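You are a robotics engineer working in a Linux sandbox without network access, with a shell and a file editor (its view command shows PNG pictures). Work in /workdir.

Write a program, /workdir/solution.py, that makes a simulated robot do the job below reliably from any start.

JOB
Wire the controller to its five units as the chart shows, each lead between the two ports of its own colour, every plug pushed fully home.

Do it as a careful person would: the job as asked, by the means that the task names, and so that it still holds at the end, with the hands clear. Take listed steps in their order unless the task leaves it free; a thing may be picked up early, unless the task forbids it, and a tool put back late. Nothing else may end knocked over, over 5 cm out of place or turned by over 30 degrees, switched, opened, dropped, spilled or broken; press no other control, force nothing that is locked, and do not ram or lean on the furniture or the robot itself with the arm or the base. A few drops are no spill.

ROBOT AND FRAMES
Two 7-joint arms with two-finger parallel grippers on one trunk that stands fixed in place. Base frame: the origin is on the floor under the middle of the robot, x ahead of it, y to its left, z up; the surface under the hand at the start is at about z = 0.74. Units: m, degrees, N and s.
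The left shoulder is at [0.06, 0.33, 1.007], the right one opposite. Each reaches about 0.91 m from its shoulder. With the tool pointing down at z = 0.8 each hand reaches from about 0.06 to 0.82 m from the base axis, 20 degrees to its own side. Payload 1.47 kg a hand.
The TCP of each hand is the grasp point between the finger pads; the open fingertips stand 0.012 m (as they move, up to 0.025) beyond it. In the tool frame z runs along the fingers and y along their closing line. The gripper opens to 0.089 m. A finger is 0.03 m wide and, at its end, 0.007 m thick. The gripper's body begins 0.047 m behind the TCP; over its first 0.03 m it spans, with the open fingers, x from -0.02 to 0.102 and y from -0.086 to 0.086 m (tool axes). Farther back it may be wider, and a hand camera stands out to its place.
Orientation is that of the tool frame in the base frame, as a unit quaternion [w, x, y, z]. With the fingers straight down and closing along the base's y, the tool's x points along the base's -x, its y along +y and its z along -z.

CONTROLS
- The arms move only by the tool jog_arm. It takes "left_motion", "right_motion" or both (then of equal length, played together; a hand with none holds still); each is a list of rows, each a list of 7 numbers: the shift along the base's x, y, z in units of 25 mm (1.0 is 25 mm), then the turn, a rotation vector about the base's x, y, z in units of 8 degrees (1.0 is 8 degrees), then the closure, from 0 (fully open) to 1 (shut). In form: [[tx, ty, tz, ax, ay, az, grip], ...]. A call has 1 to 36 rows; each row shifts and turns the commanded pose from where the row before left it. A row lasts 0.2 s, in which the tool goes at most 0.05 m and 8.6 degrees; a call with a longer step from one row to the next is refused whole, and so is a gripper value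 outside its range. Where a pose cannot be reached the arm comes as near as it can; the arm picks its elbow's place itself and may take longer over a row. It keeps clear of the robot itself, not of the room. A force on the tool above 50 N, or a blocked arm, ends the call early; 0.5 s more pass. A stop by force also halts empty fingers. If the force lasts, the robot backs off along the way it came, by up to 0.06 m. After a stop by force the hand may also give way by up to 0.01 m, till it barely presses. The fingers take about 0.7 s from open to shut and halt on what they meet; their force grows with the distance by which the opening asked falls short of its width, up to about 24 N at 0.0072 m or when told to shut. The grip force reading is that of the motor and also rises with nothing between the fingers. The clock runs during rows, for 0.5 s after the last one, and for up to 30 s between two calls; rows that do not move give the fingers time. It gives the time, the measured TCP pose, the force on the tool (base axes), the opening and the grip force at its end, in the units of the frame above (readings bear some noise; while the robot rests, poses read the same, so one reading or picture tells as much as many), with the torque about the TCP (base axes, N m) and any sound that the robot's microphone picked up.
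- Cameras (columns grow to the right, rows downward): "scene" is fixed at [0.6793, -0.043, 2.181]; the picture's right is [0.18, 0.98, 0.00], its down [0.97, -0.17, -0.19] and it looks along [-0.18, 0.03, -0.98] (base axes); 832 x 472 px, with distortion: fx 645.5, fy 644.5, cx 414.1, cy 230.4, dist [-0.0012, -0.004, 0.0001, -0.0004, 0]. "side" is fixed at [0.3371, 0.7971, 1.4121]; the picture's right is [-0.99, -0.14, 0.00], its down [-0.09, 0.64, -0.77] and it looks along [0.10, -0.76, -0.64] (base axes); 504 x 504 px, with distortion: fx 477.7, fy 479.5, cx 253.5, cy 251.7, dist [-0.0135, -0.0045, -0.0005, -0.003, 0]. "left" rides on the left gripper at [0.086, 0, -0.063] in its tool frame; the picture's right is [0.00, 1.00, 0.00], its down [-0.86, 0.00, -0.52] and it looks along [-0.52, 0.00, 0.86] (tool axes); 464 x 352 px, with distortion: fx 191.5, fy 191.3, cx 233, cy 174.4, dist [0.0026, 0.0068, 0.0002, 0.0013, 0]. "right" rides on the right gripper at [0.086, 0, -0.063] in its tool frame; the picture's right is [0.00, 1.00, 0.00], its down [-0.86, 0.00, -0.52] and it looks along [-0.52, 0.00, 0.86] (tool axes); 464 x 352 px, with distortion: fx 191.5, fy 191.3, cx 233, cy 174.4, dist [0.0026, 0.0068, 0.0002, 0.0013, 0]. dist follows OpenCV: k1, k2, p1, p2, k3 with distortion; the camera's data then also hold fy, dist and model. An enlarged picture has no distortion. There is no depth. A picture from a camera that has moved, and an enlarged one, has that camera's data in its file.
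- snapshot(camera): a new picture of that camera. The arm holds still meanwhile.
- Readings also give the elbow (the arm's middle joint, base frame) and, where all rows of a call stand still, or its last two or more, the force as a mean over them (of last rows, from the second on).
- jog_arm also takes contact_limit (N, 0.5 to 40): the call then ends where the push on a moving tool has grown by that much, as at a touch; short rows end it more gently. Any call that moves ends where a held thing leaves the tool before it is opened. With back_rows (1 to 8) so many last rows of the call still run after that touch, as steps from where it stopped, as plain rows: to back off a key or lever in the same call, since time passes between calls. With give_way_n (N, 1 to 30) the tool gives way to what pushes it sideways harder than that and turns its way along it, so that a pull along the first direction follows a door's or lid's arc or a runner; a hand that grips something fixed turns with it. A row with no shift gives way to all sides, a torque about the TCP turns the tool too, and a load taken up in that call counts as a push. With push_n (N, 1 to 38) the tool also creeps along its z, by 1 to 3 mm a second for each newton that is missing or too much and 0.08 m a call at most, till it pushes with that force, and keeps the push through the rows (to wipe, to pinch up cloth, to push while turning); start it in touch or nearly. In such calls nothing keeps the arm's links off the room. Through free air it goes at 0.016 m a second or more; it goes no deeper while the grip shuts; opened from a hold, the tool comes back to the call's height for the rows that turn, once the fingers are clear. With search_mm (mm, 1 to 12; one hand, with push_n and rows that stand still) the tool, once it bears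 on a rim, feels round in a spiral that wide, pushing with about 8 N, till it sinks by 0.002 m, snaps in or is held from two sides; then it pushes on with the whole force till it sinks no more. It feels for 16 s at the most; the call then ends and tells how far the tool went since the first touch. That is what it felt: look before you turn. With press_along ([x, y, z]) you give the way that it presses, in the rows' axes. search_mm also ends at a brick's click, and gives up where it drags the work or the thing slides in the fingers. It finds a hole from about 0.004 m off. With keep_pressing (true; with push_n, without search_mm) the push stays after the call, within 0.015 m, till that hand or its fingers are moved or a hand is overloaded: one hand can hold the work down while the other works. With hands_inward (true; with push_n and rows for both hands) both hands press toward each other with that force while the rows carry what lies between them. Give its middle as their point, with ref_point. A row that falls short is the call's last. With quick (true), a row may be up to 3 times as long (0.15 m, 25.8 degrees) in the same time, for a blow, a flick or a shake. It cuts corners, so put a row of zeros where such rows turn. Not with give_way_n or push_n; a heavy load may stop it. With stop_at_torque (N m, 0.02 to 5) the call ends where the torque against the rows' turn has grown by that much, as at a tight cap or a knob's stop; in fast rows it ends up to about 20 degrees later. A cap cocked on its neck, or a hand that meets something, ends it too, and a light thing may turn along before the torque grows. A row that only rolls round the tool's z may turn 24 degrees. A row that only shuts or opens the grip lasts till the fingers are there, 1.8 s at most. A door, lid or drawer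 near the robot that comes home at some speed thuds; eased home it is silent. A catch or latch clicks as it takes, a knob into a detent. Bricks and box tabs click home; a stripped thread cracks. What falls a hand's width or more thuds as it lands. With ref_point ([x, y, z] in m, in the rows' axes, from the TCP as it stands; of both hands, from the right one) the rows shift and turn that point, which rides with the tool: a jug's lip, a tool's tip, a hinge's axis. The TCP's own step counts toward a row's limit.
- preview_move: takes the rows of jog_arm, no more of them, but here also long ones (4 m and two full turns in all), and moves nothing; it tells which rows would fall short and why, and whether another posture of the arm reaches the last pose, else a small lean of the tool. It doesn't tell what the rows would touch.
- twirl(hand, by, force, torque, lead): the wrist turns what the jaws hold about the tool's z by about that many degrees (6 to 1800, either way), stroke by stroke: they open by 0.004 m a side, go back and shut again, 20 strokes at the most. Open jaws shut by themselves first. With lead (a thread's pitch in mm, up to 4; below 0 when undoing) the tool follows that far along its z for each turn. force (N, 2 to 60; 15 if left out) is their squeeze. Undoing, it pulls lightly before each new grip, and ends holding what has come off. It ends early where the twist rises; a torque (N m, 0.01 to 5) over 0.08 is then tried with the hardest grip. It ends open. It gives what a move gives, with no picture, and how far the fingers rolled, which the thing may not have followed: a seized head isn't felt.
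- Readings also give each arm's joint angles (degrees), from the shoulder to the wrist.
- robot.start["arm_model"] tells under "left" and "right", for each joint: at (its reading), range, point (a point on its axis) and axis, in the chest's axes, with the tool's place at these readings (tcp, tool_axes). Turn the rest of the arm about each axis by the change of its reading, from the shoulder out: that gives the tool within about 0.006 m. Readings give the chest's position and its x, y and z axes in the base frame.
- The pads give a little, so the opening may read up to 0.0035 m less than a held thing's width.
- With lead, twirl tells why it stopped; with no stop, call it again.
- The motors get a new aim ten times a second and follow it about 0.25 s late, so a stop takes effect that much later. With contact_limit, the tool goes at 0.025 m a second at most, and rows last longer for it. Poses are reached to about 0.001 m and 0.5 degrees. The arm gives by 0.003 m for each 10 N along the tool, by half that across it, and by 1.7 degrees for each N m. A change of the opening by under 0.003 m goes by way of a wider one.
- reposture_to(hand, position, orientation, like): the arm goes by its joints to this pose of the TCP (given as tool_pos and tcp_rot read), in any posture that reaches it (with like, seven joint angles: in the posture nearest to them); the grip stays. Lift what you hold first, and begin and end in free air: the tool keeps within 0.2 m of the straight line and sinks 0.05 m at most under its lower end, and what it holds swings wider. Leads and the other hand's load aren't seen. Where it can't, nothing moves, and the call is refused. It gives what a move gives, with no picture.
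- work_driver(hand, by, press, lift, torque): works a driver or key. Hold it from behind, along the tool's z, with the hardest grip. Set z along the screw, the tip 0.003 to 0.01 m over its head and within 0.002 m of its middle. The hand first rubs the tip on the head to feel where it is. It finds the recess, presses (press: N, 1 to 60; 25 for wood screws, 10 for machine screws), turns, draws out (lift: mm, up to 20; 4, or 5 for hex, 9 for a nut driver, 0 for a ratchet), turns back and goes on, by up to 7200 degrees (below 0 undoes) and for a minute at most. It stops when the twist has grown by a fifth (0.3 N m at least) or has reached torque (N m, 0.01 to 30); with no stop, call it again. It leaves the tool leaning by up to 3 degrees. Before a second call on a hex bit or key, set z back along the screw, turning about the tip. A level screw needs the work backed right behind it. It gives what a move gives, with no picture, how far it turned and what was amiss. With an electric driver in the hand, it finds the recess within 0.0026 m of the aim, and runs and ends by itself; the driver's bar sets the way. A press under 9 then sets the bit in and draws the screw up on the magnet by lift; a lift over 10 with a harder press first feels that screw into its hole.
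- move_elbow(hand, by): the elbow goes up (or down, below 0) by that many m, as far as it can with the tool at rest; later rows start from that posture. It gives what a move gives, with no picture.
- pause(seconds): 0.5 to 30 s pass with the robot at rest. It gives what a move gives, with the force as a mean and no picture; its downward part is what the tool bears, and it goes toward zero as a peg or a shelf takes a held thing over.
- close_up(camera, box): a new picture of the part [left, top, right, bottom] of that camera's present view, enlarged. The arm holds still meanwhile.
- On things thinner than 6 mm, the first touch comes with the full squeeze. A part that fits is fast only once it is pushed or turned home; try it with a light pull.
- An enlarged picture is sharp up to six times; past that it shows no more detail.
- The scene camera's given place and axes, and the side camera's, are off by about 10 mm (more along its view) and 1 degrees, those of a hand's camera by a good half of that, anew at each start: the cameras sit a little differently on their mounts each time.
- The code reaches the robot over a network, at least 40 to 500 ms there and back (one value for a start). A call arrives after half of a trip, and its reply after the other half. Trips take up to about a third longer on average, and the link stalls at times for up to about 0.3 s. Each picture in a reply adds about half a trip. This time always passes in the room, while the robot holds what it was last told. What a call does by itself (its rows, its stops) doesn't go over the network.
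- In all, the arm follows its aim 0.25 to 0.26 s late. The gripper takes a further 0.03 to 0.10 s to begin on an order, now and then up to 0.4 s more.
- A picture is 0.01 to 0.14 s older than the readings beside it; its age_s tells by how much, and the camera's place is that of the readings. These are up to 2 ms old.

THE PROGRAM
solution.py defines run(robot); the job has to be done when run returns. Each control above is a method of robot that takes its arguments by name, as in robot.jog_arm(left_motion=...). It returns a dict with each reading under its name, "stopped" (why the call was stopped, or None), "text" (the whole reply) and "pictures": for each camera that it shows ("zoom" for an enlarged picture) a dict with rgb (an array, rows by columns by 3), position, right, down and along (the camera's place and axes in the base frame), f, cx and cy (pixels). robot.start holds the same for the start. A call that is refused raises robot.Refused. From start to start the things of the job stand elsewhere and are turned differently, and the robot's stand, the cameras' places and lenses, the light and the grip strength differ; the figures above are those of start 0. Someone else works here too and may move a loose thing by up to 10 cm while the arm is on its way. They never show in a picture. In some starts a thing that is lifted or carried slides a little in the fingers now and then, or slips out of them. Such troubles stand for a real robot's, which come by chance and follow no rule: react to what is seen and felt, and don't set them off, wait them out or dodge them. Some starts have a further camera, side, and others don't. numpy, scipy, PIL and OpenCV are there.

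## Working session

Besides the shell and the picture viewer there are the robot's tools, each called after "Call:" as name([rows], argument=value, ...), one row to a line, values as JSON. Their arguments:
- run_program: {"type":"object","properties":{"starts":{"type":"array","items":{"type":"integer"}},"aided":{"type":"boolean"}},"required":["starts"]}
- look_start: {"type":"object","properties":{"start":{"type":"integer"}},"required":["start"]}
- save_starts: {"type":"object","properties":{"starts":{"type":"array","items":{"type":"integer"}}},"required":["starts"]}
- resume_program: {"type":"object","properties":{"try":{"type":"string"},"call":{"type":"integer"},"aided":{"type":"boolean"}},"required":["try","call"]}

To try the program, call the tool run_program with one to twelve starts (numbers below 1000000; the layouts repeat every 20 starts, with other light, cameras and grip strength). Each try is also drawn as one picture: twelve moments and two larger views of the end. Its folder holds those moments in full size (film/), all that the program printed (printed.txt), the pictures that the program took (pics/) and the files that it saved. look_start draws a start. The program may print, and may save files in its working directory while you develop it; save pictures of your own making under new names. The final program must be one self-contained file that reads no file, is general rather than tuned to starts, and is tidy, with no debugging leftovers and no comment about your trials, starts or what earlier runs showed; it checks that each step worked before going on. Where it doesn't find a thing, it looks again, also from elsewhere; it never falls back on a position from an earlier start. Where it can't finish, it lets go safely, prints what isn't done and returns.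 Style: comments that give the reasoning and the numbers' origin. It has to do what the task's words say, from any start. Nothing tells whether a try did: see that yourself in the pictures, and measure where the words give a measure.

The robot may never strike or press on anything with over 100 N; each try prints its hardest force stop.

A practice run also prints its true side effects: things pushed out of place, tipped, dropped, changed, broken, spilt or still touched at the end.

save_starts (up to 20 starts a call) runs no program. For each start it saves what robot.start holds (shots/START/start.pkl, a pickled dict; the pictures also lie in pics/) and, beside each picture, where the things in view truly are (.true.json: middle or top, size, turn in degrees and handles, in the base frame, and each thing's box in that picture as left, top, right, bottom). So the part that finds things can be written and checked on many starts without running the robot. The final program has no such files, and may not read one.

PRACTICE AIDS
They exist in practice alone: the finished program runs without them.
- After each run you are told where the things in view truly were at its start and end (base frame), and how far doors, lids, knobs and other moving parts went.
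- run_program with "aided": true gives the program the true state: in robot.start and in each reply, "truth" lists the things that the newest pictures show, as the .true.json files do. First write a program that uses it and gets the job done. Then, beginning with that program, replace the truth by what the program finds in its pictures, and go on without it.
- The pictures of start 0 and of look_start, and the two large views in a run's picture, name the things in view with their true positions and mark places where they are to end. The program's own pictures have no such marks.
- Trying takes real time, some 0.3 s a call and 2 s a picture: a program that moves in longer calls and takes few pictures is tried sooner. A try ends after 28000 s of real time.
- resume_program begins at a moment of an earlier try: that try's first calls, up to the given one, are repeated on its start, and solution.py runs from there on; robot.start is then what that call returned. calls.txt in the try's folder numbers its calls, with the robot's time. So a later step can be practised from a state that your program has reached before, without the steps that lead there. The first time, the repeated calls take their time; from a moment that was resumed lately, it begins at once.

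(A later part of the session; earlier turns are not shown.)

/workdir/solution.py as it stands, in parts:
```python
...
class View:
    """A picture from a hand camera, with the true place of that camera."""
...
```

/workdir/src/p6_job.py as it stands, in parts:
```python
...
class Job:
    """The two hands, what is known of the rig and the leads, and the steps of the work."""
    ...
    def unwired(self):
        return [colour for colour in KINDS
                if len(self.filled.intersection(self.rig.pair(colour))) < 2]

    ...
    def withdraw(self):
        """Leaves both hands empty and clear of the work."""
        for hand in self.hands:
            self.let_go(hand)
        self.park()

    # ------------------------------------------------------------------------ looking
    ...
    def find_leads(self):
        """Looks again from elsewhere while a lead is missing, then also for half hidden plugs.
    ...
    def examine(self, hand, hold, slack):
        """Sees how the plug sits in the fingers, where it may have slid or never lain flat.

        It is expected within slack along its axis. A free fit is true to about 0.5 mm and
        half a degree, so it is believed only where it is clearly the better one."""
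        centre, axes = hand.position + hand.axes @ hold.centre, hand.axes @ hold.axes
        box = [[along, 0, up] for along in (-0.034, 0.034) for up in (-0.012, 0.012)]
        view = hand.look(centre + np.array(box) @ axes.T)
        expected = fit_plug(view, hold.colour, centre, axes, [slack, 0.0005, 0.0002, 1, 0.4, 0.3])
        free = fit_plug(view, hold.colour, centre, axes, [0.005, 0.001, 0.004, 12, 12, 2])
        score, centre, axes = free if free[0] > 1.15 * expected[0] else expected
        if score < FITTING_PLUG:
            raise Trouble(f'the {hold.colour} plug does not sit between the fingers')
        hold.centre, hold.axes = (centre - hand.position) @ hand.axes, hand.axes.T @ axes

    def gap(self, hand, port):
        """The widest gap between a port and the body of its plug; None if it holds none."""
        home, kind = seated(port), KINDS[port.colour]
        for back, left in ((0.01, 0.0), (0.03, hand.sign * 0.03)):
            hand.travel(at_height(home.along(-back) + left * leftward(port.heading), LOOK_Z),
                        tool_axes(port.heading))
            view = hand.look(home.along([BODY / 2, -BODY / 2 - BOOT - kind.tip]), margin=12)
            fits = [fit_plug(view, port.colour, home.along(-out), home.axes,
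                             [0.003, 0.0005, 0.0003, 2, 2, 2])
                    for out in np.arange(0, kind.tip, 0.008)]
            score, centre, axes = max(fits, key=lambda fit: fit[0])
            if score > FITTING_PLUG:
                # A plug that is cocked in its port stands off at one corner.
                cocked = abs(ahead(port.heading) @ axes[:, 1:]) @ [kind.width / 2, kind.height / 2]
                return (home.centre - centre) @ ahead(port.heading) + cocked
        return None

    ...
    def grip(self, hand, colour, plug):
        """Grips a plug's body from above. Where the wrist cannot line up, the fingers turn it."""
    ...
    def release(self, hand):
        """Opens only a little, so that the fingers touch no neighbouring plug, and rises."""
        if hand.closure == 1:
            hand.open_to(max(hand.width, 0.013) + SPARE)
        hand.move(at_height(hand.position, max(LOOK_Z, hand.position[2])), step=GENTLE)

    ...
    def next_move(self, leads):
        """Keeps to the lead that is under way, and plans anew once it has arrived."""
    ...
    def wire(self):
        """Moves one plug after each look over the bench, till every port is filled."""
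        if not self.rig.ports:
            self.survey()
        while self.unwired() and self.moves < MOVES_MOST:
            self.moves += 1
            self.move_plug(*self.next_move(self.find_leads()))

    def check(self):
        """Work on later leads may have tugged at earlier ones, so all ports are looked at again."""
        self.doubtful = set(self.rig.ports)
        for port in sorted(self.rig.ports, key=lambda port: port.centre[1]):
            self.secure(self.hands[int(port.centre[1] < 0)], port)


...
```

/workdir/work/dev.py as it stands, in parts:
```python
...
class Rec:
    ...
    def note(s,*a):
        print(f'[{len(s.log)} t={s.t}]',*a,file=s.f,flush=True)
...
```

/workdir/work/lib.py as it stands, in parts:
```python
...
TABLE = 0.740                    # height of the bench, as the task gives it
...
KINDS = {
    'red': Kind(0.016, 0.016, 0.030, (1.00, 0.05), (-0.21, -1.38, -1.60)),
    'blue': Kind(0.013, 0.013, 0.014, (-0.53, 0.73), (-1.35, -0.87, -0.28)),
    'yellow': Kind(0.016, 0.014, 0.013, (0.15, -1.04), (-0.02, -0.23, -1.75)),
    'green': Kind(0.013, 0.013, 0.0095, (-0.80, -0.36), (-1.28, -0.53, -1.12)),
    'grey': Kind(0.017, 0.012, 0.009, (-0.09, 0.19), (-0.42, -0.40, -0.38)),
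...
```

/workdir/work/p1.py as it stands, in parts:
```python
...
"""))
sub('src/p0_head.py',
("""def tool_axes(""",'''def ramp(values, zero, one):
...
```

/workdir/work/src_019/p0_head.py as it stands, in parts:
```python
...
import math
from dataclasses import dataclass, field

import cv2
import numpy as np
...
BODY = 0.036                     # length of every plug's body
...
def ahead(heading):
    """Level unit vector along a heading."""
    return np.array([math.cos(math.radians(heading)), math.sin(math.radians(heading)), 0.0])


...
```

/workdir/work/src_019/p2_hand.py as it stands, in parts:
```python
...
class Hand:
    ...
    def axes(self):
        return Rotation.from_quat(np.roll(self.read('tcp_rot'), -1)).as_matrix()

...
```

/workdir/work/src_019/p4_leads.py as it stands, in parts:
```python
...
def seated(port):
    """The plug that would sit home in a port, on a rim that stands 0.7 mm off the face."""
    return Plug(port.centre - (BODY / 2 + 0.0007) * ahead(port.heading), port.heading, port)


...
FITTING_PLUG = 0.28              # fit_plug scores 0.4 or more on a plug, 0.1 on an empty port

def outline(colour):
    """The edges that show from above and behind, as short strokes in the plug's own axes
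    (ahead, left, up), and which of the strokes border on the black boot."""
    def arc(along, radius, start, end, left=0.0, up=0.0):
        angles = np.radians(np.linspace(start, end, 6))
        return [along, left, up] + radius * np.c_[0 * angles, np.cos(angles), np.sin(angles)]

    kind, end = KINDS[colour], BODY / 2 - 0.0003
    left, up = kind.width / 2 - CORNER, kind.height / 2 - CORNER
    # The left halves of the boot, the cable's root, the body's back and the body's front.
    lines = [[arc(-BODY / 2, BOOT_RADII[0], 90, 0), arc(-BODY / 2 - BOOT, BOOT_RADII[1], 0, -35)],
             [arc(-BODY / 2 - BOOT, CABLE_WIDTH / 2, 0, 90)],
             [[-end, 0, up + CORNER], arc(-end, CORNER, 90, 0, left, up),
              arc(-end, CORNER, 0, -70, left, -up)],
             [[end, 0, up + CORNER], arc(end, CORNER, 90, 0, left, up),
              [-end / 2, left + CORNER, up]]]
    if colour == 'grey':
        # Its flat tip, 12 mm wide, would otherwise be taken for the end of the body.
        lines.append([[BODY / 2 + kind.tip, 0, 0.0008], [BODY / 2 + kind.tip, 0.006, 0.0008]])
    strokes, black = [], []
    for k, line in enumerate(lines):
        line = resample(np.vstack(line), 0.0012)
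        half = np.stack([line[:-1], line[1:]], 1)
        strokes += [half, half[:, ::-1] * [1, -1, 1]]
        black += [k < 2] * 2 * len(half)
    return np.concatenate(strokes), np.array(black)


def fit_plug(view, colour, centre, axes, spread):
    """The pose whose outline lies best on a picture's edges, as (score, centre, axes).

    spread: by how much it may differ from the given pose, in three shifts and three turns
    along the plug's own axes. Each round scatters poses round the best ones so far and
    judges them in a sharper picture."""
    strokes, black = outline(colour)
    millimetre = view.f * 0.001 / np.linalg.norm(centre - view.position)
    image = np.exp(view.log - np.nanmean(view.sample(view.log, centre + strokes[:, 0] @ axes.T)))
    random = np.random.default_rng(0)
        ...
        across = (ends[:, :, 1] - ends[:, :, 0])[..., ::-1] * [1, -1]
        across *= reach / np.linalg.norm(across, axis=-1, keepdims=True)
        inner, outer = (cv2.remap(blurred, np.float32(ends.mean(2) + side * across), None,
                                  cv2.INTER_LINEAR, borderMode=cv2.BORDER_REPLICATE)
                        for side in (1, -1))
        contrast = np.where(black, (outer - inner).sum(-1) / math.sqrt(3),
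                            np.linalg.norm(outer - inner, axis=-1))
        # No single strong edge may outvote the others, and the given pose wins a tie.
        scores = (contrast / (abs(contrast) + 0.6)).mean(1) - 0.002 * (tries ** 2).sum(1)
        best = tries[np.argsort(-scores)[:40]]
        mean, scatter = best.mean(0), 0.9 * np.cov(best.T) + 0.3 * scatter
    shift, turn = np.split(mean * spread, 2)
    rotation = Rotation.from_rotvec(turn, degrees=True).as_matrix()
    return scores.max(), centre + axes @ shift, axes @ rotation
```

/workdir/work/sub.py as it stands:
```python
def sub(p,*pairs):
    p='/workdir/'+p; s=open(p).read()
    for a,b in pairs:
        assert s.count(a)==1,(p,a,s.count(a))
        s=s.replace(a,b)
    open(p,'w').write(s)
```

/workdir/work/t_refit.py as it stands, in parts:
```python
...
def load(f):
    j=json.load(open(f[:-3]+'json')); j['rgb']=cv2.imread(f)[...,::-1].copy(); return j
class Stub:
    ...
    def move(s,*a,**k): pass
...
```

```bash
cd /workdir/work; cat > t_refit6.py <<'E'
from t_refit import *
import pickle
R=pickle.load(open('exam.pkl','rb'))
for run in sorted({r['run'] for r in R}):
  for side in('left','right'):
    X=[r for r in R if r['run']==run and r['side']==side and r['slack']>0.001]
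    if not X: continue
    d=np.median([(r['f'][1]-r['e'][1])@r['e'][2]*1000 for r in X],0)
    j=json.load(open(f'../runs/{run}/pics/000_{side}.json')) if glob.glob(f'../runs/{run}/pics/000_{side}.json') else {}
    print(run[-3:],side,len(X),'tpz',np.median([r['tp'][2] for r in X]).round(4),'exp',np.median([r['e'][0] for r in X]).round(2),d.round(1),(X[0]['mount'][:3]*1000).round(1),np.degrees(X[0]['mount'][3:]).round(2),j.get('f'))
E
python3 t_refit6.py
```

```text
100 left 11 tpz 0.7701 exp 0.53 [-0.5  0.   0.5] [-4.  -2.8 -4.4] [ 0.28 -0.16 -0.22] 191.5
100 right 11 tpz 0.7699 exp 0.49 [-0.2 -0.   0.3] [-1.  -0.9  3.5] [-0.2  -0.45 -0.16] 191.5
101 left 14 tpz 0.7702 exp 0.5 [ 0.1  0.  -0.1] [-2.4  0.2  0.1] [ 0.12  0.24 -0.2 ] 191.5
101 right 12 tpz 0.77 exp 0.49 [-0. -0. -0.] [-4.6  4.4  5.1] [-0.14  0.19 -0.47] 191.5
102 left 8 tpz 0.7702 exp 0.53 [ 0.  0. -0.] [-3.6  0.4 -1.8] [-0.5  -0.82 -0.1 ] 191.5
102 right 13 tpz 0.7699 exp 0.44 [-0.1  0.   0.2] [ 1.5 -0.1 -3.5] [ 0.    0.28 -0.46] 191.5
103 left 15 tpz 0.77 exp 0.55 [ 0.2  0.  -0.2] [ 2.6 -0.3 -0.4] [-0.69  0.38 -0.18] 191.5
103 right 11 tpz 0.7699 exp 0.48 [-0.4 -0.   0.4] [-6.5  1.5  4.5] [ 0.27 -0.1  -0.18] 191.5
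104 left 17 tpz 0.7699 exp 0.49 [-0.5  0.1  0.6] [ 5.3  0.9 -7.2] [-0.84 -0.16 -0.27] 191.5
104 right 14 tpz 0.77 exp 0.5 [-0.5 -0.   0.5] [ 1.5 -1.1  0. ] [-0.2   0.49 -0.41] 191.5
105 left 10 tpz 0.7702 exp 0.51 [ 0.3  0.  -0.4] [-2.2  5.5  6. ] [-0.23  0.12  0.19] 191.5
105 right 12 tpz 0.7702 exp 0.49 [-0.   0.   0.1] [ 6.3  2.9 -9.5] [-1.06 -0.35  0.32] 191.5
106 left 8 tpz 0.77 exp 0.55 [ 0.2  0.1 -0.2] [-5.6 -4.7  2.1] [-0.11 -0.15  0.59] 191.5
106 right 13 tpz 0.77 exp 0.53 [-0.2 -0.   0.2] [-1.   0.4  5.1] [-0.47 -0.14 -0.12] 191.5
107 left 9 tpz 0.7699 exp 0.54 [-0.2  0.   0.2] [-4.   5.3 -4.4] [-0.27 -0.29  0.12] 191.5
107 right 14 tpz 0.7699 exp 0.44 [-0.3 -0.   0.5] [-0.2 -3.9 -3.2] [-0.03 -0.49  0.19] 191.5
108 left 10 tpz 0.7699 exp 0.51 [0.1 0.  0. ] [ 4.3 -4.   1.4] [-0.42  0.05  0.08] 191.5
108 right 13 tpz 0.7697 exp 0.46 [-0.5 -0.   0.5] [ 3.5 -7.3 -0.4] [ 0.51 -0.56 -0.4 ] 191.5
109 left 11 tpz 0.77 exp 0.53 [ 0.2  0.  -0.1] [-0.9  4.5 -6. ] [-0.03  0.03 -0.15] 191.5
109 right 12 tpz 0.7696 exp 0.52 [-0.7 -0.   0.7] [-6.2 -1.5 -3.1] [0.23 0.06 0.25] 191.5
110 left 8 tpz 0.7704 exp 0.53 [ 1.  -0.1 -1. ] [ 4.5 -3.   0.1] [-0.16  0.29  0.2 ] 191.5
110 right 13 tpz 0.7701 exp 0.49 [-0.1 -0.   0.1] [ 2.  -7.  -0.4] [-0.06  0.1  -0.32] 191.5
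111 left 13 tpz 0.7704 exp 0.5 [ 0.3 -0.  -0.4] [0.7 3.  5.2] [-0.05 -0.04  0.08] 191.5
111 right 10 tpz 0.7697 exp 0.5 [-0.2 -0.   0.2] [ 2.3 -1.1  3.7] [-0.31 -0.41 -0.42] 191.5
112 left 7 tpz 0.7703 exp 0.48 [ 0.6 -0.  -0.7] [ 1.9  5.1 -7.9] [-0.03  0.03  0.14] 191.5
112 right 16 tpz 0.7699 exp 0.46 [-0.3  0.   0.3] [-3.1 -3.2 10.1] [ 0.18 -0.09  0.34] 191.5
113 left 14 tpz 0.77 exp 0.54 [ 0.2 -0.  -0.2] [-1.8 -1.8 -3.5] [-0.81  0.53 -0.21] 191.5
113 right 18 tpz 0.7685 exp 0.45 [-1.   0.   1.2] [ -1.2   5.3 -14.7] [0.28 0.25 0.55] 191.5
114 left 13 tpz 0.7702 exp 0.52 [ 0.1 -0.  -0.1] [ 1.2  0.4 10.9] [-0.43 -0.01  0.35] 191.5
114 right 13 tpz 0.7698 exp 0.49 [-0.1 -0.   0.1] [-4.3 -2.9 -0.2] [-0.28 -0.03 -0.14] 191.5
115 left 11 tpz 0.7701 exp 0.55 [ 0.2 -0.  -0.2] [ 1.4  2.2 12.1] [-0.7   0.41  0.47] 191.5
115 right 14 tpz 0.7699 exp 0.44 [-0.3  0.   0.3] [ 2.6 -1.  -3.4] [ 0.1  -0.27  0.46] 191.5
116 left 7 tpz 0.7703 exp 0.54 [ 0.9 -0.1 -0.8] [ 5.3 -6.3 -9.5] [-0.05 -0.26 -0.3 ] 191.5
116 right 15 tpz 0.7698 exp 0.47 [-0.7  0.   0.5] [-3.4 -3.3 -2.3] [-0.71  0.1   0.49] 191.5
117 left 13 tpz 0.7705 exp 0.51 [ 0.2  0.  -0.2] [ 0.1  5.9 -4. ] [-0.17  0.1  -0.18] 191.5
117 right 9 tpz 0.77 exp 0.48 [0.1 0.1 0.3] [4.9 2.9 9.9] [ 0.43  0.2  -0.11] 191.5
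118 left 17 tpz 0.7703 exp 0.5 [-0.1  0.   0.1] [-3.8  1.8 -2.1] [ 0.12 -0.29  0.65] 191.5
118 right 4 tpz 0.7699 exp 0.54 [-0.2  0.   0.2] [-3.9 -1.6 -5.2] [ 0.12 -0.1   0.48] 191.5
119 left 10 tpz 0.7702 exp 0.52 [ 0.3 -0.  -0.2] [-0.2 -2.3 -0.5] [-1.15 -0.34 -0.77] 191.5
119 right 9 tpz 0.7646 exp 0.35 [-3.7 -0.1  5. ] [  1.3  -0.1 -19.5] [ 0.19 -0.12  0.14] 191.5
123 left 15 tpz 0.7704 exp 0.53 [ 0.2  0.1 -0.2] [-9.1 -4.8 -0.5] [-0.42 -0.18 -0.32] 191.5
123 right 11 tpz 0.77 exp 0.44 [-0.2 -0.   0.1] [-5.4 -1.4  5.4] [ 0.2   0.41 -0.48] 191.5
130 left 8 tpz 0.7701 exp 0.51 [ 0.3 -0.  -0.5] [ 3.7  1.7 -5.1] [-0.31  0.2  -0.46] 191.5
130 right 13 tpz 0.7701 exp 0.49 [-0.6  0.   0.6] [-1.   2.5 -7. ] [-0.33 -0.3   0.09] 191.5
132 left 7 tpz 0.7704 exp 0.49 [ 0.1 -0.  -0.1] [1.4 3.4 2.5] [ 0.91 -0.29 -0.62] 191.5
132 right 16 tpz 0.7698 exp 0.51 [-0.3  0.   0.2] [-1.2 -3.9 17.4] [-0.55  0.16 -0.24] 191.5
139 left 10 tpz 0.77 exp 0.55 [ 0.4 -0.  -0.3] [1.7 3.5 4.7] [-0.31  0.35  0.72] 191.5
139 right 9 tpz 0.7698 exp 0.49 [-0.3  0.   0.2] [1.3 1.5 7.9] [ 0.04  1.37 -0.01] 191.5
```

```bash
cd /workdir/work; python3 - <<'E'
from t_refit import *
import pickle
R=pickle.load(open('exam.pkl','rb'))
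for run in ('021_start119','021_start113','021_start132'):
    X=[r for r in R if r['run']==run and r['side']=='right' and r['slack']>0.001]
    print(run,'free fit: height of the plug above lying flat, mm',np.round([(r['f'][1][2]-TABLE-KINDS[r['colour']].height/2)*1000 for r in X],1))
E
```

```text
021_start119 free fit: height of the plug above lying flat, mm [-1.  -0.5 -0.1  0.1 -0.4 -0.6  0.5 -0.1  0.2]
021_start113 free fit: height of the plug above lying flat, mm [ 0.4 -0.1  1.4  0.1 -0.5 -0.2  0.5 -0.2  0.2 -0.   0.1 -0.1 -0.9 -0.2
  1.   0.1 -0.1 -0.3]
021_start132 free fit: height of the plug above lying flat, mm [ 0.4  0.   0.5  0.5 -0.8  0.3  0.1 -0.6  0.3  0.4  0.5 -0.3  0.   0.
  2.7 -9.5]
```

```bash
cd /workdir; cat work/e11.py work/e12.py work/sub.py; sed -n 1,200p work/dev.py; grep -n "fit_plug\|latched" src/*.py
```

```text
real_run=run
def run(robot):
    robot=Rec(robot); instrument(robot); jobs=[]; init=Job.__init__
    def keep(self,r): init(self,r); jobs.append(self)
    Job.__init__=keep
    out=[]
    globals()['print']=lambda *a,**k: (out.append(' '.join(map(str,a))) if 'file' not in k else __import__('builtins').print(*a,**k))
    try: real_run(robot)
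    except Exception: traceback.print_exc(file=robot.f); robot.f.flush(); out.append('EXC')
    for o in out: robot.note('OUT',o)
    __import__('builtins').print(len(out),out[-1])
    job=jobs[0]
    robot.snapshot(camera='scene')
    st={k:v for k,v in robot.start.items() if k.startswith(('left_','right_'))}; st['pictures']={s:{k:v for k,v in p.items() if k!='rgb'} for s,p in robot.start['pictures'].items()}
    robot.save(rig=rig_state(job.rig,job.hands),surveys=robot.surveys,start=st)
# stress variant: exercise the rarely used branches
_real2=run
def run(robot):
    g=globals()
    odd=int(robot.start['left_tool_pos'][0]*1e4)%2
    real_grip=Job.grip; n=[0]
    def grip(self,hand,colour,plug):
        n[0]+=1
        g['GRIP_BACKS']=(0.003,0.012,-0.007) if n[0]%3==0 else (0.012,0.003,-0.007) if n[0]%7!=2 or plug.port else (-0.007,0.003,0.012)
        return real_grip(self,hand,colour,plug)
    Job.grip=grip
    real_gap=Job.gap; seen=set()
    def gap(self,hand,port):
        r=real_gap(self,hand,port)
        if r is not None and port not in seen and len(self.filled)==10:
            seen.add(port); return max(r,0.00075)
        return r
    Job.gap=gap
    _real2(robot)
def sub(p,*pairs):
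    p='/workdir/'+p; s=open(p).read()
    for a,b in pairs:
        assert s.count(a)==1,(p,a,s.count(a))
        s=s.replace(a,b)
    open(p,'w').write(s)
# ======== development only
import pickle, time, traceback
np.set_printoptions(suppress=True,precision=4,linewidth=200)
class Rec:
    def __init__(s,robot):
        s.r=robot; s.start=robot.start; s.Refused=robot.Refused; s.log=[]; s.truth=robot.start.get('truth'); s.f=open('dev.txt','w'); s.tag=''; s.t=0
    def note(s,*a):
        print(f'[{len(s.log)} t={s.t}]',*a,file=s.f,flush=True)
    def __getattr__(s,name):
        def call(**kw):
            try: r=getattr(s.r,name)(**kw)
            except s.r.Refused as x:
                s.note('REFUSED',name,str(x)[:200]); raise
            if 'truth' in r: s.truth=r['truth']
            s.t=r.get('t',s.t)
            e={k:v for k,v in r.items() if k not in('pictures','text')}
            e['extra']=[l for l in r['text'].split('\n') if not any(l.startswith(k) for k in ('t:','left_','right_','chest','truth','{','['))][:6]
            e['pictures']={k:{a:(cv2.imencode('.png',b)[1] if a=='rgb' else b) for a,b in p.items()} for k,p in r.get('pictures',{}).items()}
            s.log.append(dict(e,call=name,kw=kw,tag=s.tag))
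            return r
        return call
    def save(s,**extra):
        pickle.dump(dict(log=[],parts=math.ceil(len(s.log)/300),**extra),open('log.pkl','wb'))
        for k in range(0,len(s.log),300): pickle.dump(s.log[k:k+300],open(f'log{k//300}.pkl','wb'))
        import resource; s.note('MEM',resource.getrusage(0).ru_maxrss//1000,'CPU',round(time.process_time()))
def true_plugs(truth,col):
    out=[]
    for t in truth:
        if t['name']==col+' plug':
            yaw=t['yaw']+90
            out.append((np.array(t['centre'])-ahead(yaw)*(KINDS[col].tip-0.01)/2,yaw))
    return out
def rig_state(rig,hands):
    return dict(origin=rig.origin,heading=rig.heading,ports=[(p.colour,p.centre,p.heading,len(p.sightings)) for p in rig.ports],mounts={h.side:h.mount_error for h in hands})
def instrument(robot):
    g=globals()
    def wrapf(name,after):
        f=g[name]
        def w(*a,**k):
            r=f(*a,**k); after(r,*a,**k); return r
        g[name]=w
    def ud(rig,p): return f'({rig.left(p.centre):.3f},{rig.depth(p.centre):.3f},{wrap(p.heading-rig.heading):.0f}{"P" if p.port else ""})'
    steps=Ordering.steps
    def st(self):
        t=time.process_time(); r=steps(self); robot.note('PLAN',[(c,'wire' if p[0].port else ud(self.rig,p[0])) for c,p in r],round(time.process_time()-t,1)); return r
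    Ordering.steps=st
    wrapf('plan_step',lambda r,rig,hands,leads,c,*a: robot.note('STEP',c,None if r is None else (r[0].side,ud(rig,r[2]),ud(rig,r[3]))))
    wrapf('plan_unhooking',lambda r,rig,*a: robot.note('UNHOOK',None if r is None else (r[1],r[0].side,ud(rig,r[2]),ud(rig,r[3]))))
    def method(name,after=None):
        f=getattr(Job,name)
        def w(self,*a,**k):
            old=robot.tag; robot.tag=name
            try: r=f(self,*a,**k)
            except Trouble as t:
                robot.note('TROUBLE in',name,t); raise
            except Exception:
                robot.note('TROUBLE EXC in',name); traceback.print_exc(file=robot.f); raise
            finally: robot.tag=old
            if after: after(self,r,*a)
            return r
        setattr(Job,name,w)
    def seen(self,leads,*a):
        robot.surveys.append((len(robot.log),None if not leads else {c:(l.line,[(p.centre,p.heading,bool(p.port)) for p in l.plugs]) for c,l in leads.items()}))
        robot.note('SEEN',None if not leads else ' '.join(c+''.join(ud(self.rig,p) for p in l.plugs)+'' for c,l in leads.items() if not l.wired))
    robot.surveys=[]
    method('look_over',seen)
    for n in ('wire','check'): method(n)
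    for n in ('take','grip','carry','release','lay_down','plug_in','secure'): method(n)
    method('find_covers',lambda self,r,leads: robot.note('COVERS',{c:[u for u,_ in l.covers] for c,l in leads.items() if l.covers}))
    def exam(self,r,hand,hold,slack):
        l=hold.lean(); robot.note('HOLD',hold.colour,(hold.centre*1e3).round(1),l.round(1),hand.width,np.round(robot.fits[-2:],2))
    method('examine',exam)
    method('gap',lambda self,r,hand,port: robot.note('GAP',port.colour,None if r is None else round(r*1e3,2),round(max(robot.fits[-math.ceil(KINDS[port.colour].tip/0.008):]),2)))
    def pushed(self,r,hand,hold,port):
        robot.note('PUSHED',hold.colour,r,((hand.position-hold.tool_pose(seated(port))[0])*1e3).round(1),hand.read('ft_force'),[e.get('heard') for e in robot.log[-2:]])
    method('push',pushed)
    robot.fits=[]
    wrapf('fit_plug',lambda r,*a: robot.fits.append(r[0]))
def restore(robot,run,side_pics=None):
    """job for a resumed try, from the rig that the earlier try measured"""
    st=RESUME['rig']
    class R: pass
    job=Job.__new__(Job); start=dict(robot.start); robot.start=dict(RESUME['start'],pictures={s:dict(p,rgb=np.zeros((352,464,3),np.uint8)) for s,p in RESUME['start']['pictures'].items()})
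    job.__init__(robot); job.hands[0].readings.update(robot.pause(seconds=0.5))
    job.rig.origin=np.array(st['origin']); job.rig.heading=st['heading']; job.rig.ports=[Port(c,np.array(p),h) for c,p,h,n in st['ports']]
    for h in job.hands: h.mount_error=np.array(st['mounts'][h.side]); h.home=job.lookout(h,h.sign*0.3)
    return job
src/p2_hand.py:19:        self.latched = False     # a plug snaps as it goes home and pops as it comes out
src/p2_hand.py:51:        self.latched = 'snap' in heard or self.latched and 'pop' not in heard
src/p4_leads.py:279:FITTING_PLUG = 0.28              # fit_plug scores 0.4 or more on a plug, 0.1 on an empty port
src/p4_leads.py:310:def fit_plug(view, colour, centre, axes, spread):
src/p6_job.py:168:        expected = fit_plug(view, hold.colour, centre, axes, [slack, 0.0005, 0.0002, 1, 0.4, 0.3])
src/p6_job.py:169:        free = fit_plug(view, hold.colour, centre, axes, [0.005, 0.001, 0.004, 12, 12, 2])
src/p6_job.py:182:            fits = [fit_plug(view, port.colour, home.along(-out), home.axes,
src/p6_job.py:223:        hand.latched = False
src/p6_job.py:275:        return hand.latched or (home - hand.position) @ way < 0.001
```

```bash
cd /workdir/work; cp -r ../src src_020; python3 - <<'E'
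from sub import sub
sub('src/p0_head.py',("from dataclasses import dataclass, field\n","from dataclasses import dataclass, field\nfrom typing import NamedTuple\n"))
sub('src/p4_leads.py',
('''def outline(colour):''','''class Fit(NamedTuple):
    score: float                 # how well a plug's whole outline lies on a picture's edges
    rear: float                  # the same for its boot and the back of its body alone
    centre: np.ndarray
    axes: np.ndarray


def outline(colour):'''),
('''"""The pose whose outline lies best on a picture's edges, as (score, centre, axes).''','''"""The pose whose outline lies best on a picture's edges.'''),
('''        scores = (contrast / (abs(contrast) + 0.6)).mean(1) - 0.002 * (tries ** 2).sum(1)
''','''        votes = contrast / (abs(contrast) + 0.6)
        scores = votes.mean(1) - 0.002 * (tries ** 2).sum(1)
'''),
('''    return scores.max(), centre + axes @ shift, axes @ rotation
''','''    rear = votes[scores.argmax(), strokes[:, 0, 0] < 0.001 - BODY / 2].mean()
    return Fit(scores.max(), rear, centre + axes @ shift, axes @ rotation)
'''))
sub('src/p6_job.py',
('''half a degree, so it is believed only where it is clearly the better one."""''',
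'''half a degree, so it is believed only where it is clearly the better one. The plug's rear
        must agree, since the edge of a hole beyond the plug can pass for its nose."""'''),
('''        score, centre, axes = free if free[0] > 1.15 * expected[0] else expected
        if score < FITTING_PLUG:
''','''        fit = free if free.score > 1.15 * expected.score and free.rear > expected.rear else expected
        if fit.score < FITTING_PLUG:
'''),
('''(centre - hand.position) @ hand.axes, hand.axes.T @ axes''','''(fit.centre - hand.position) @ hand.axes, hand.axes.T @ fit.axes'''),
('''score, centre, axes = max(fits, key=lambda fit: fit[0])''','''score, _, centre, axes = max(fits, key=lambda fit: fit.score)'''),
('''            self.move_plug(*self.next_move(self.find_leads()))
''','''            self.move_plug(*self.next_move(self.find_leads()))
            if any(hand.heard_pop for hand in self.hands):
                self.check()
'''),
('''        self.doubtful = set(self.rig.ports)
''','''        for hand in self.hands:
            hand.heard_pop = False
        self.doubtful = set(self.rig.ports)
'''))
sub('src/p2_hand.py',
('''pops as it comes out
''','''pops as it comes out
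        self.heard_pop = False   # since the ports were last looked at
'''),
('''and 'pop' not in heard
''','''and 'pop' not in heard
        self.heard_pop |= 'pop' in heard
'''))
E
cat > e13.py <<'E'
# stress variant: a seated plug is pulled out and dropped, unknown to the job but for the sound
_real2=run
def run(robot):
    pick=int(robot.start['left_tool_pos'][0]*1e4)
    victims={'grey',list(KINDS)[pick%4]}
    real=Job.move_plug
    def move_plug(self,hand,colour,plug,target):
        real(self,hand,colour,plug,target)
        if target.port and colour in victims and colour not in self.unwired():
            victims.discard(colour); port=target.port
            hand.robot.note('PULL',colour)
            try:
                self.gap(hand,port); hold=self.grip(hand,colour,seated(port))
                hand.move(hand.position-(KINDS[colour].tip+0.006)*ahead(port.heading),step=0.002)
            except Trouble: pass
            self.release(hand); hand.robot.note('PULLED',hand.heard_pop)
    Job.move_plug=move_plug
    _real2(robot)
E
cd ..; python3 work/build.py; awk 'length>100' solution.py; cd work; python3 - <<'E'
from t_refit import *
import pickle
R=pickle.load(open('exam.pkl','rb'))
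for r in R:
    if r['f'][0]/r['e'][0]>1.15 and r['run'][-3:]!='119':
        v=View(load(r['file']),r['side'],r['mount'])
        e=fit_plug(v,r['colour'],r['centre'],r['axes'],[r['slack'],0.0005,0.0002,1,0.4,0.3]); f=fit_plug(v,r['colour'],r['centre'],r['axes'],[0.005,0.001,0.004,12,12,2])
        print(r['run'][-3:],r['call'],r['colour'],round(f.score/e.score,2),round(f.rear/e.rear,2),end=' | ')
E
cd ..; python3 work/build.py work/dev.py work/e11.py work/e13.py
```

```text
102 257 grey 1.23 0.94 | 102 481 blue 1.36 1.48 | 103 193 red 1.45 1.35 | 103 525 yellow 1.22 1.19 | 104 508 yellow 1.38 1.44 | 104 601 yellow 1.32 1.38 | 106 376 yellow 1.4 1.69 | 107 216 green 1.18 1.16 | 109 536 grey 1.3 1.23 | 110 394 yellow 1.3 1.48 | 111 404 yellow 1.22 1.18 | 112 498 grey 1.2 1.16 | 115 386 grey 1.26 0.98 | 123 206 red 1.58 1.47 | 123 334 blue 1.22 0.97 | 123 488 yellow 1.15 1.12 | 123 575 yellow 1.22 1.22 | 130 144 grey 2.11 3.0 | 130 162 grey 1.19 1.14 | 130 391 yellow 1.27 1.21 | 132 523 grey 1.46 1.47 | 
```

```bash
cd /workdir/work; python3 - <<'E'
from sub import sub
sub('src/p6_job.py',
('''        fit = free if free.score > 1.15 * expected.score and free.rear > expected.rear else expected
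''','''        better = free.score > 1.15 * expected.score and free.rear > 1.05 * expected.rear
        fit = free if better else expected
'''))
E
cd ..; python3 work/build.py; awk 'length>100' solution.py; diff work/solution_020.py solution.py; python3 work/build.py work/dev.py work/e11.py work/e13.py
```

```text
17a18
> from typing import NamedTuple
179a181
>         self.heard_pop = False   # since the ports were last looked at
211a214
>         self.heard_pop |= 'pop' in heard
861a865,871
> class Fit(NamedTuple):
>     score: float                 # how well a plug's whole outline lies on a picture's edges
>     rear: float                  # the same for its boot and the back of its body alone
>     centre: np.ndarray
>     axes: np.ndarray
> 
> 
891c901
<     """The pose whose outline lies best on a picture's edges, as (score, centre, axes).
---
>     """The pose whose outline lies best on a picture's edges.
917c927,928
<         scores = (contrast / (abs(contrast) + 0.6)).mean(1) - 0.002 * (tries ** 2).sum(1)
---
>         votes = contrast / (abs(contrast) + 0.6)
>         scores = votes.mean(1) - 0.002 * (tries ** 2).sum(1)
922c933,934
<     return scores.max(), centre + axes @ shift, axes @ rotation
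---
>     rear = votes[scores.argmax(), strokes[:, 0, 0] < 0.001 - BODY / 2].mean()
>     return Fit(scores.max(), rear, centre + axes @ shift, axes @ rotation)
1389c1401,1402
<         half a degree, so it is believed only where it is clearly the better one."""
---
>         half a degree, so it is believed only where it is clearly the better one. The plug's rear
>         must agree, since the edge of a hole beyond the plug can pass for its nose."""
1395,1396c1408,1410
<         score, centre, axes = free if free[0] > 1.15 * expected[0] else expected
<         if score < FITTING_PLUG:
---
>         better = free.score > 1.15 * expected.score and free.rear > 1.05 * expected.rear
>         fit = free if better else expected
>         if fit.score < FITTING_PLUG:
1398c1412
<         hold.centre, hold.axes = (centre - hand.position) @ hand.axes, hand.axes.T @ axes
---
>         hold.centre, hold.axes = (fit.centre - hand.position) @ hand.axes, hand.axes.T @ fit.axes
1410c1424
<             score, centre, axes = max(fits, key=lambda fit: fit[0])
---
>             score, _, centre, axes = max(fits, key=lambda fit: fit.score)
1619a1634,1635
>             if any(hand.heard_pop for hand in self.hands):
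>                 self.check()
1622a1639,1640
>         for hand in self.hands:
>             hand.heard_pop = False
```

Call:
run_program(starts=[62,66,67,68,72,79], aided=true)

```text
start 62: the program ran to its end; ended at 3517 s after 1739 calls; force stops 0; side effects: rig blue lead is still touched; picture: runs/022_start62/film.png
truly, at the start (base frame, m): red lead middle [0.419, 0.175, 0.743]; red plug middle [0.558, 0.222, 0.748], turned -92.0 degrees; red plug middle [0.554, 0.118, 0.748], turned -92.0 degrees; blue lead middle [0.377, -0.118, 0.743]; blue plug middle [0.517, -0.113, 0.746], turned -110.0 degrees; blue plug middle [0.481, -0.21, 0.746], turned -110.0 degrees; yellow lead middle [0.28, 0.261, 0.74]; yellow plug middle [0.418, 0.268, 0.747], turned -109.0 degrees; yellow plug middle [0.383, 0.169, 0.747], turned -109.0 degrees; green lead middle [0.4, -0.345, 0.743]; green plug middle [0.536, -0.334, 0.746], turned -108.0 degrees; green plug middle [0.504, -0.433, 0.746], turned -108.0 degrees; grey lead middle [0.365, -0.002, 0.743]; grey plug middle [0.492, 0.045, 0.746], turned -92.0 degrees; grey plug middle [0.489, -0.059, 0.746], turned -92.0 degrees
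truly, at the end (base frame, m): red lead middle [0.419, 0.175, 0.743]; red plug middle [0.558, 0.222, 0.748], turned -92.0 degrees; red plug middle [0.554, 0.118, 0.748], turned -92.0 degrees; blue lead middle [0.227, -0.129, 0.717]; blue plug middle [0.352, -0.087, 0.747], turned -90.0 degrees; blue plug middle [0.345, -0.17, 0.747], turned -87.0 degrees; yellow lead middle [0.28, 0.261, 0.74]; yellow plug middle [0.418, 0.268, 0.747], turned -109.0 degrees; yellow plug middle [0.383, 0.169, 0.747], turned -109.0 degrees; green lead middle [0.486, -0.184, 0.759]; green plug middle [0.596, -0.058, 0.782], turned -90.0 degrees; green plug middle [0.596, -0.31, 0.782], turned -90.0 degrees; grey lead middle [0.488, -0.219, 0.752]; grey plug middle [0.596, -0.106, 0.782], turned -90.0 degrees; grey plug middle [0.592, -0.376, 0.746], turned -134.0 degrees
71 Not done. These leads are not fully plugged in: red, blue, yellow, grey.

start 66: the program ran to its end; ended at 1348 s after 688 calls; force stops 0; side effects: none; picture: runs/022_start66/film.png
truly, at the start (base frame, m): red lead middle [0.388, 0.156, 0.743]; red plug middle [0.521, 0.209, 0.748], turned -90.0 degrees; red plug middle [0.528, 0.108, 0.748], turned -90.0 degrees; blue lead middle [0.332, -0.153, 0.743]; blue plug middle [0.469, -0.128, 0.746], turned -102.0 degrees; blue plug middle [0.448, -0.23, 0.746], turned -102.0 degrees; yellow lead middle [0.367, 0.298, 0.743]; yellow plug middle [0.503, 0.353, 0.747], turned -80.0 degrees; yellow plug middle [0.488, 0.252, 0.747], turned -88.0 degrees; green lead middle [0.311, -0.325, 0.742]; green plug middle [0.434, -0.266, 0.746], turned -87.0 degrees; green plug middle [0.44, -0.369, 0.746], turned -87.0 degrees; grey lead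 middle [0.39, -0.061, 0.743]; grey plug middle [0.477, 0.022, 0.746], turned -56.0 degrees; grey plug middle [0.536, -0.065, 0.746], turned -56.0 degrees
truly, at the end (base frame, m): red lead middle [0.482, 0.202, 0.759]; red plug middle [0.606, 0.315, 0.782], turned -90.0 degrees; red plug middle [0.606, 0.086, 0.782], turned -90.0 degrees; blue lead middle [0.475, 0.123, 0.76]; blue plug middle [0.598, 0.205, 0.782], turned -90.0 degrees; blue plug middle [0.598, 0.038, 0.782], turned -90.0 degrees; yellow lead middle [0.48, -0.117, 0.761]; yellow plug middle [0.598, -0.01, 0.782], turned -90.0 degrees; yellow plug middle [0.598, -0.225, 0.783], turned -90.0 degrees; green lead middle [0.486, -0.183, 0.759]; green plug middle [0.596, -0.058, 0.782], turned -90.0 degrees; green plug middle [0.596, -0.31, 0.782], turned -90.0 degrees; grey lead middle [0.495, -0.242, 0.763]; grey plug middle [0.596, -0.106, 0.782], turned -90.0 degrees; grey plug middle [0.596, -0.395, 0.782], turned -90.0 degrees
1 All five leads are plugged in.

start 67: the program ran to its end; ended at 3373 s after 1875 calls; force stops 0; side effects: rig blue lead is still touched; rig green lead is still touched; picture: runs/022_start67/film.png
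truly, at the start (base frame, m): red lead middle [0.304, 0.178, 0.743]; red plug middle [0.45, 0.184, 0.748], turned -109.0 degrees; red plug middle [0.416, 0.085, 0.748], turned -109.0 degrees; blue lead middle [0.31, -0.19, 0.743]; blue plug middle [0.445, -0.152, 0.746], turned -97.0 degrees; blue plug middle [0.427, -0.272, 0.746], turned -100.0 degrees; yellow lead middle [0.309, 0.328, 0.743]; yellow plug middle [0.444, 0.358, 0.747], turned -100.0 degrees; yellow plug middle [0.427, 0.255, 0.747], turned -100.0 degrees; green lead middle [0.321, -0.31, 0.744]; green plug middle [0.414, -0.208, 0.746], turned -68.0 degrees; green plug middle [0.459, -0.313, 0.746], turned -70.0 degrees; grey lead middle [0.382, -0.03, 0.743]; grey plug middle [0.502, 0.036, 0.746], turned -84.0 degrees; grey plug middle [0.513, -0.068, 0.746], turned -84.0 degrees; wiring chart middle [0.818, -0.04, 0.873], turned -87.0 degrees
truly, at the end (base frame, m): red lead middle [0.304, 0.178, 0.743]; red plug middle [0.45, 0.184, 0.748], turned -109.0 degrees; red plug middle [0.416, 0.085, 0.748], turned -109.0 degrees; blue lead middle [0.214, -0.233, 0.727]; blue plug middle [0.305, -0.106, 0.747], turned -56.0 degrees; blue plug middle [0.324, -0.227, 0.748], turned -53.0 degrees; yellow lead middle [0.309, 0.328, 0.743]; yellow plug middle [0.444, 0.358, 0.747], turned -100.0 degrees; yellow plug middle [0.427, 0.255, 0.747], turned -100.0 degrees; green lead middle [0.192, -0.316, 0.706]; green plug middle [0.291, -0.319, 0.748], turned -111.0 degrees; green plug middle [0.295, -0.395, 0.748], turned -114.0 degrees; grey lead middle [0.437, -0.216, 0.751]; grey plug middle [0.546, -0.106, 0.782], turned -90.0 degrees; grey plug middle [0.541, -0.371, 0.746], turned -134.0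 degrees
74 Not done. These leads are not fully plugged in: red, blue, yellow, green, grey.

start 68: the program ran to its end; ended at 3254 s after 1728 calls; force stops 0; side effects: none; picture: runs/022_start68/film.png
truly, at the start (base frame, m): red lead middle [0.454, 0.189, 0.743]; red plug middle [0.595, 0.228, 0.748], turned -96.0 degrees; red plug middle [0.585, 0.124, 0.748], turned -96.0 degrees; blue lead middle [0.415, -0.128, 0.743]; blue plug middle [0.544, -0.075, 0.746], turned -90.0 degrees; blue plug middle [0.544, -0.179, 0.746], turned -90.0 degrees; yellow lead middle [0.491, 0.357, 0.743]; yellow plug middle [0.619, 0.408, 0.747], turned -90.0 degrees; yellow plug middle [0.618, 0.304, 0.747], turned -90.0 degrees; green lead middle [0.345, -0.173, 0.743]; green plug middle [0.469, -0.114, 0.746], turned -85.0 degrees; green plug middle [0.472, -0.217, 0.746], turned -88.0 degrees; grey lead middle [0.43, 0.058, 0.743]; grey plug middle [0.567, 0.067, 0.746], turned -108.0 degrees; grey plug middle [0.534, -0.032, 0.746], turned -108.0 degrees
truly, at the end (base frame, m): red lead middle [0.454, 0.189, 0.743]; red plug middle [0.595, 0.228, 0.748], turned -96.0 degrees; red plug middle [0.585, 0.124, 0.748], turned -96.0 degrees; blue lead middle [0.279, -0.109, 0.724]; blue plug middle [0.404, -0.032, 0.746], turned -65.0 degrees; blue plug middle [0.398, -0.149, 0.747], turned -88.0 degrees; yellow lead middle [0.491, 0.357, 0.743]; yellow plug middle [0.619, 0.408, 0.747], turned -90.0 degrees; yellow plug middle [0.618, 0.304, 0.747], turned -90.0 degrees; green lead middle [0.276, -0.256, 0.721]; green plug middle [0.395, -0.224, 0.747], turned -91.0 degrees; green plug middle [0.395, -0.327, 0.747], turned -115.0 degrees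; grey lead middle [0.536, -0.163, 0.751]; grey plug middle [0.646, -0.056, 0.782], turned -90.0 degrees; grey plug middle [0.642, -0.315, 0.746], turned -134.0 degrees
74 Not done. These leads are not fully plugged in: red, blue, yellow, green, grey.

start 72: the program ran to its end; ended at 1331 s after 701 calls; force stops 0; side effects: none; picture: runs/022_start72/film.png
truly, at the start (base frame, m): red lead middle [0.338, 0.057, 0.743]; red plug middle [0.476, 0.105, 0.748], turned -91.0 degrees; red plug middle [0.473, 0.001, 0.748], turned -91.0 degrees; blue lead middle [0.353, -0.3, 0.743]; blue plug middle [0.477, -0.238, 0.746], turned -85.0 degrees; blue plug middle [0.485, -0.341, 0.746], turned -85.0 degrees; yellow lead middle [0.397, 0.303, 0.743]; yellow plug middle [0.533, 0.329, 0.747], turned -101.0 degrees; yellow plug middle [0.513, 0.227, 0.747], turned -101.0 degrees; green lead middle [0.255, -0.429, 0.742]; green plug middle [0.386, -0.392, 0.746], turned -96.0 degrees; green plug middle [0.374, -0.495, 0.746], turned -96.0 degrees; grey lead middle [0.346, -0.168, 0.743]; grey plug middle [0.457, -0.089, 0.746], turned -77.0 degrees; grey plug middle [0.481, -0.19, 0.746], turned -77.0 degrees
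truly, at the end (base frame, m): red lead middle [0.432, 0.1, 0.759]; red plug middle [0.556, 0.215, 0.782], turned -90.0 degrees; red plug middle [0.556, -0.014, 0.782], turned -90.0 degrees; blue lead middle [0.425, 0.023, 0.76]; blue plug middle [0.548, 0.105, 0.782], turned -90.0 degrees; blue plug middle [0.548, -0.062, 0.782], turned -90.0 degrees; yellow lead middle [0.43, -0.217, 0.759]; yellow plug middle [0.548, -0.11, 0.782], turned -90.0 degrees; yellow plug middle [0.548, -0.325, 0.782], turned -90.0 degrees; green lead middle [0.435, -0.284, 0.761]; green plug middle [0.546, -0.158, 0.782], turned -89.0 degrees; green plug middle [0.546, -0.41, 0.782], turned -90.0 degrees; grey lead middle [0.443, -0.35, 0.763]; grey plug middle [0.546, -0.206, 0.782], turned -90.0 degrees; grey plug middle [0.546, -0.495, 0.782], turned -90.0 degrees
1 All five leads are plugged in.

start 79: the program ran to its end; ended at 1239 s after 658 calls; force stops 0; side effects: none; picture: runs/022_start79/film.png
truly, at the start (base frame, m): red lead middle [0.319, 0.153, 0.743]; red plug middle [0.464, 0.14, 0.748], turned -116.0 degrees; red plug middle [0.419, 0.047, 0.748], turned -116.0 degrees; blue lead middle [0.324, -0.123, 0.743]; blue plug middle [0.444, -0.052, 0.746], turned -81.0 degrees; blue plug middle [0.459, -0.155, 0.746], turned -81.0 degrees; yellow lead middle [0.411, 0.386, 0.743]; yellow plug middle [0.538, 0.441, 0.747], turned -89.0 degrees; yellow plug middle [0.541, 0.337, 0.747], turned -89.0 degrees; green lead middle [0.309, -0.316, 0.742]; green plug middle [0.404, -0.217, 0.746], turned -66.0 degrees; green plug middle [0.446, -0.313, 0.746], turned -66.0 degrees; grey lead middle [0.44, 0.092, 0.749]; grey plug middle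 [0.559, 0.142, 0.746], turned -86.0 degrees; grey plug middle [0.566, 0.039, 0.746], turned -86.0 degrees
truly, at the end (base frame, m): red lead middle [0.482, 0.25, 0.76]; red plug middle [0.606, 0.365, 0.782], turned -90.0 degrees; red plug middle [0.606, 0.136, 0.782], turned -90.0 degrees; blue lead middle [0.475, 0.17, 0.761]; blue plug middle [0.598, 0.255, 0.782], turned -90.0 degrees; blue plug middle [0.598, 0.088, 0.782], turned -90.0 degrees; yellow lead middle [0.483, -0.048, 0.762]; yellow plug middle [0.598, 0.04, 0.782], turned -90.0 degrees; yellow plug middle [0.598, -0.174, 0.782], turned -92.0 degrees; green lead middle [0.486, -0.133, 0.759]; green plug middle [0.596, -0.008, 0.782], turned -90.0 degrees; green plug middle [0.596, -0.26, 0.782], turned -90.0 degrees; grey lead middle [0.494, -0.196, 0.764]; grey plug middle [0.596, -0.056, 0.782], turned -90.0 degrees; grey plug middle [0.596, -0.345, 0.782], turned -90.0 degrees
1 All five leads are plugged in.
```

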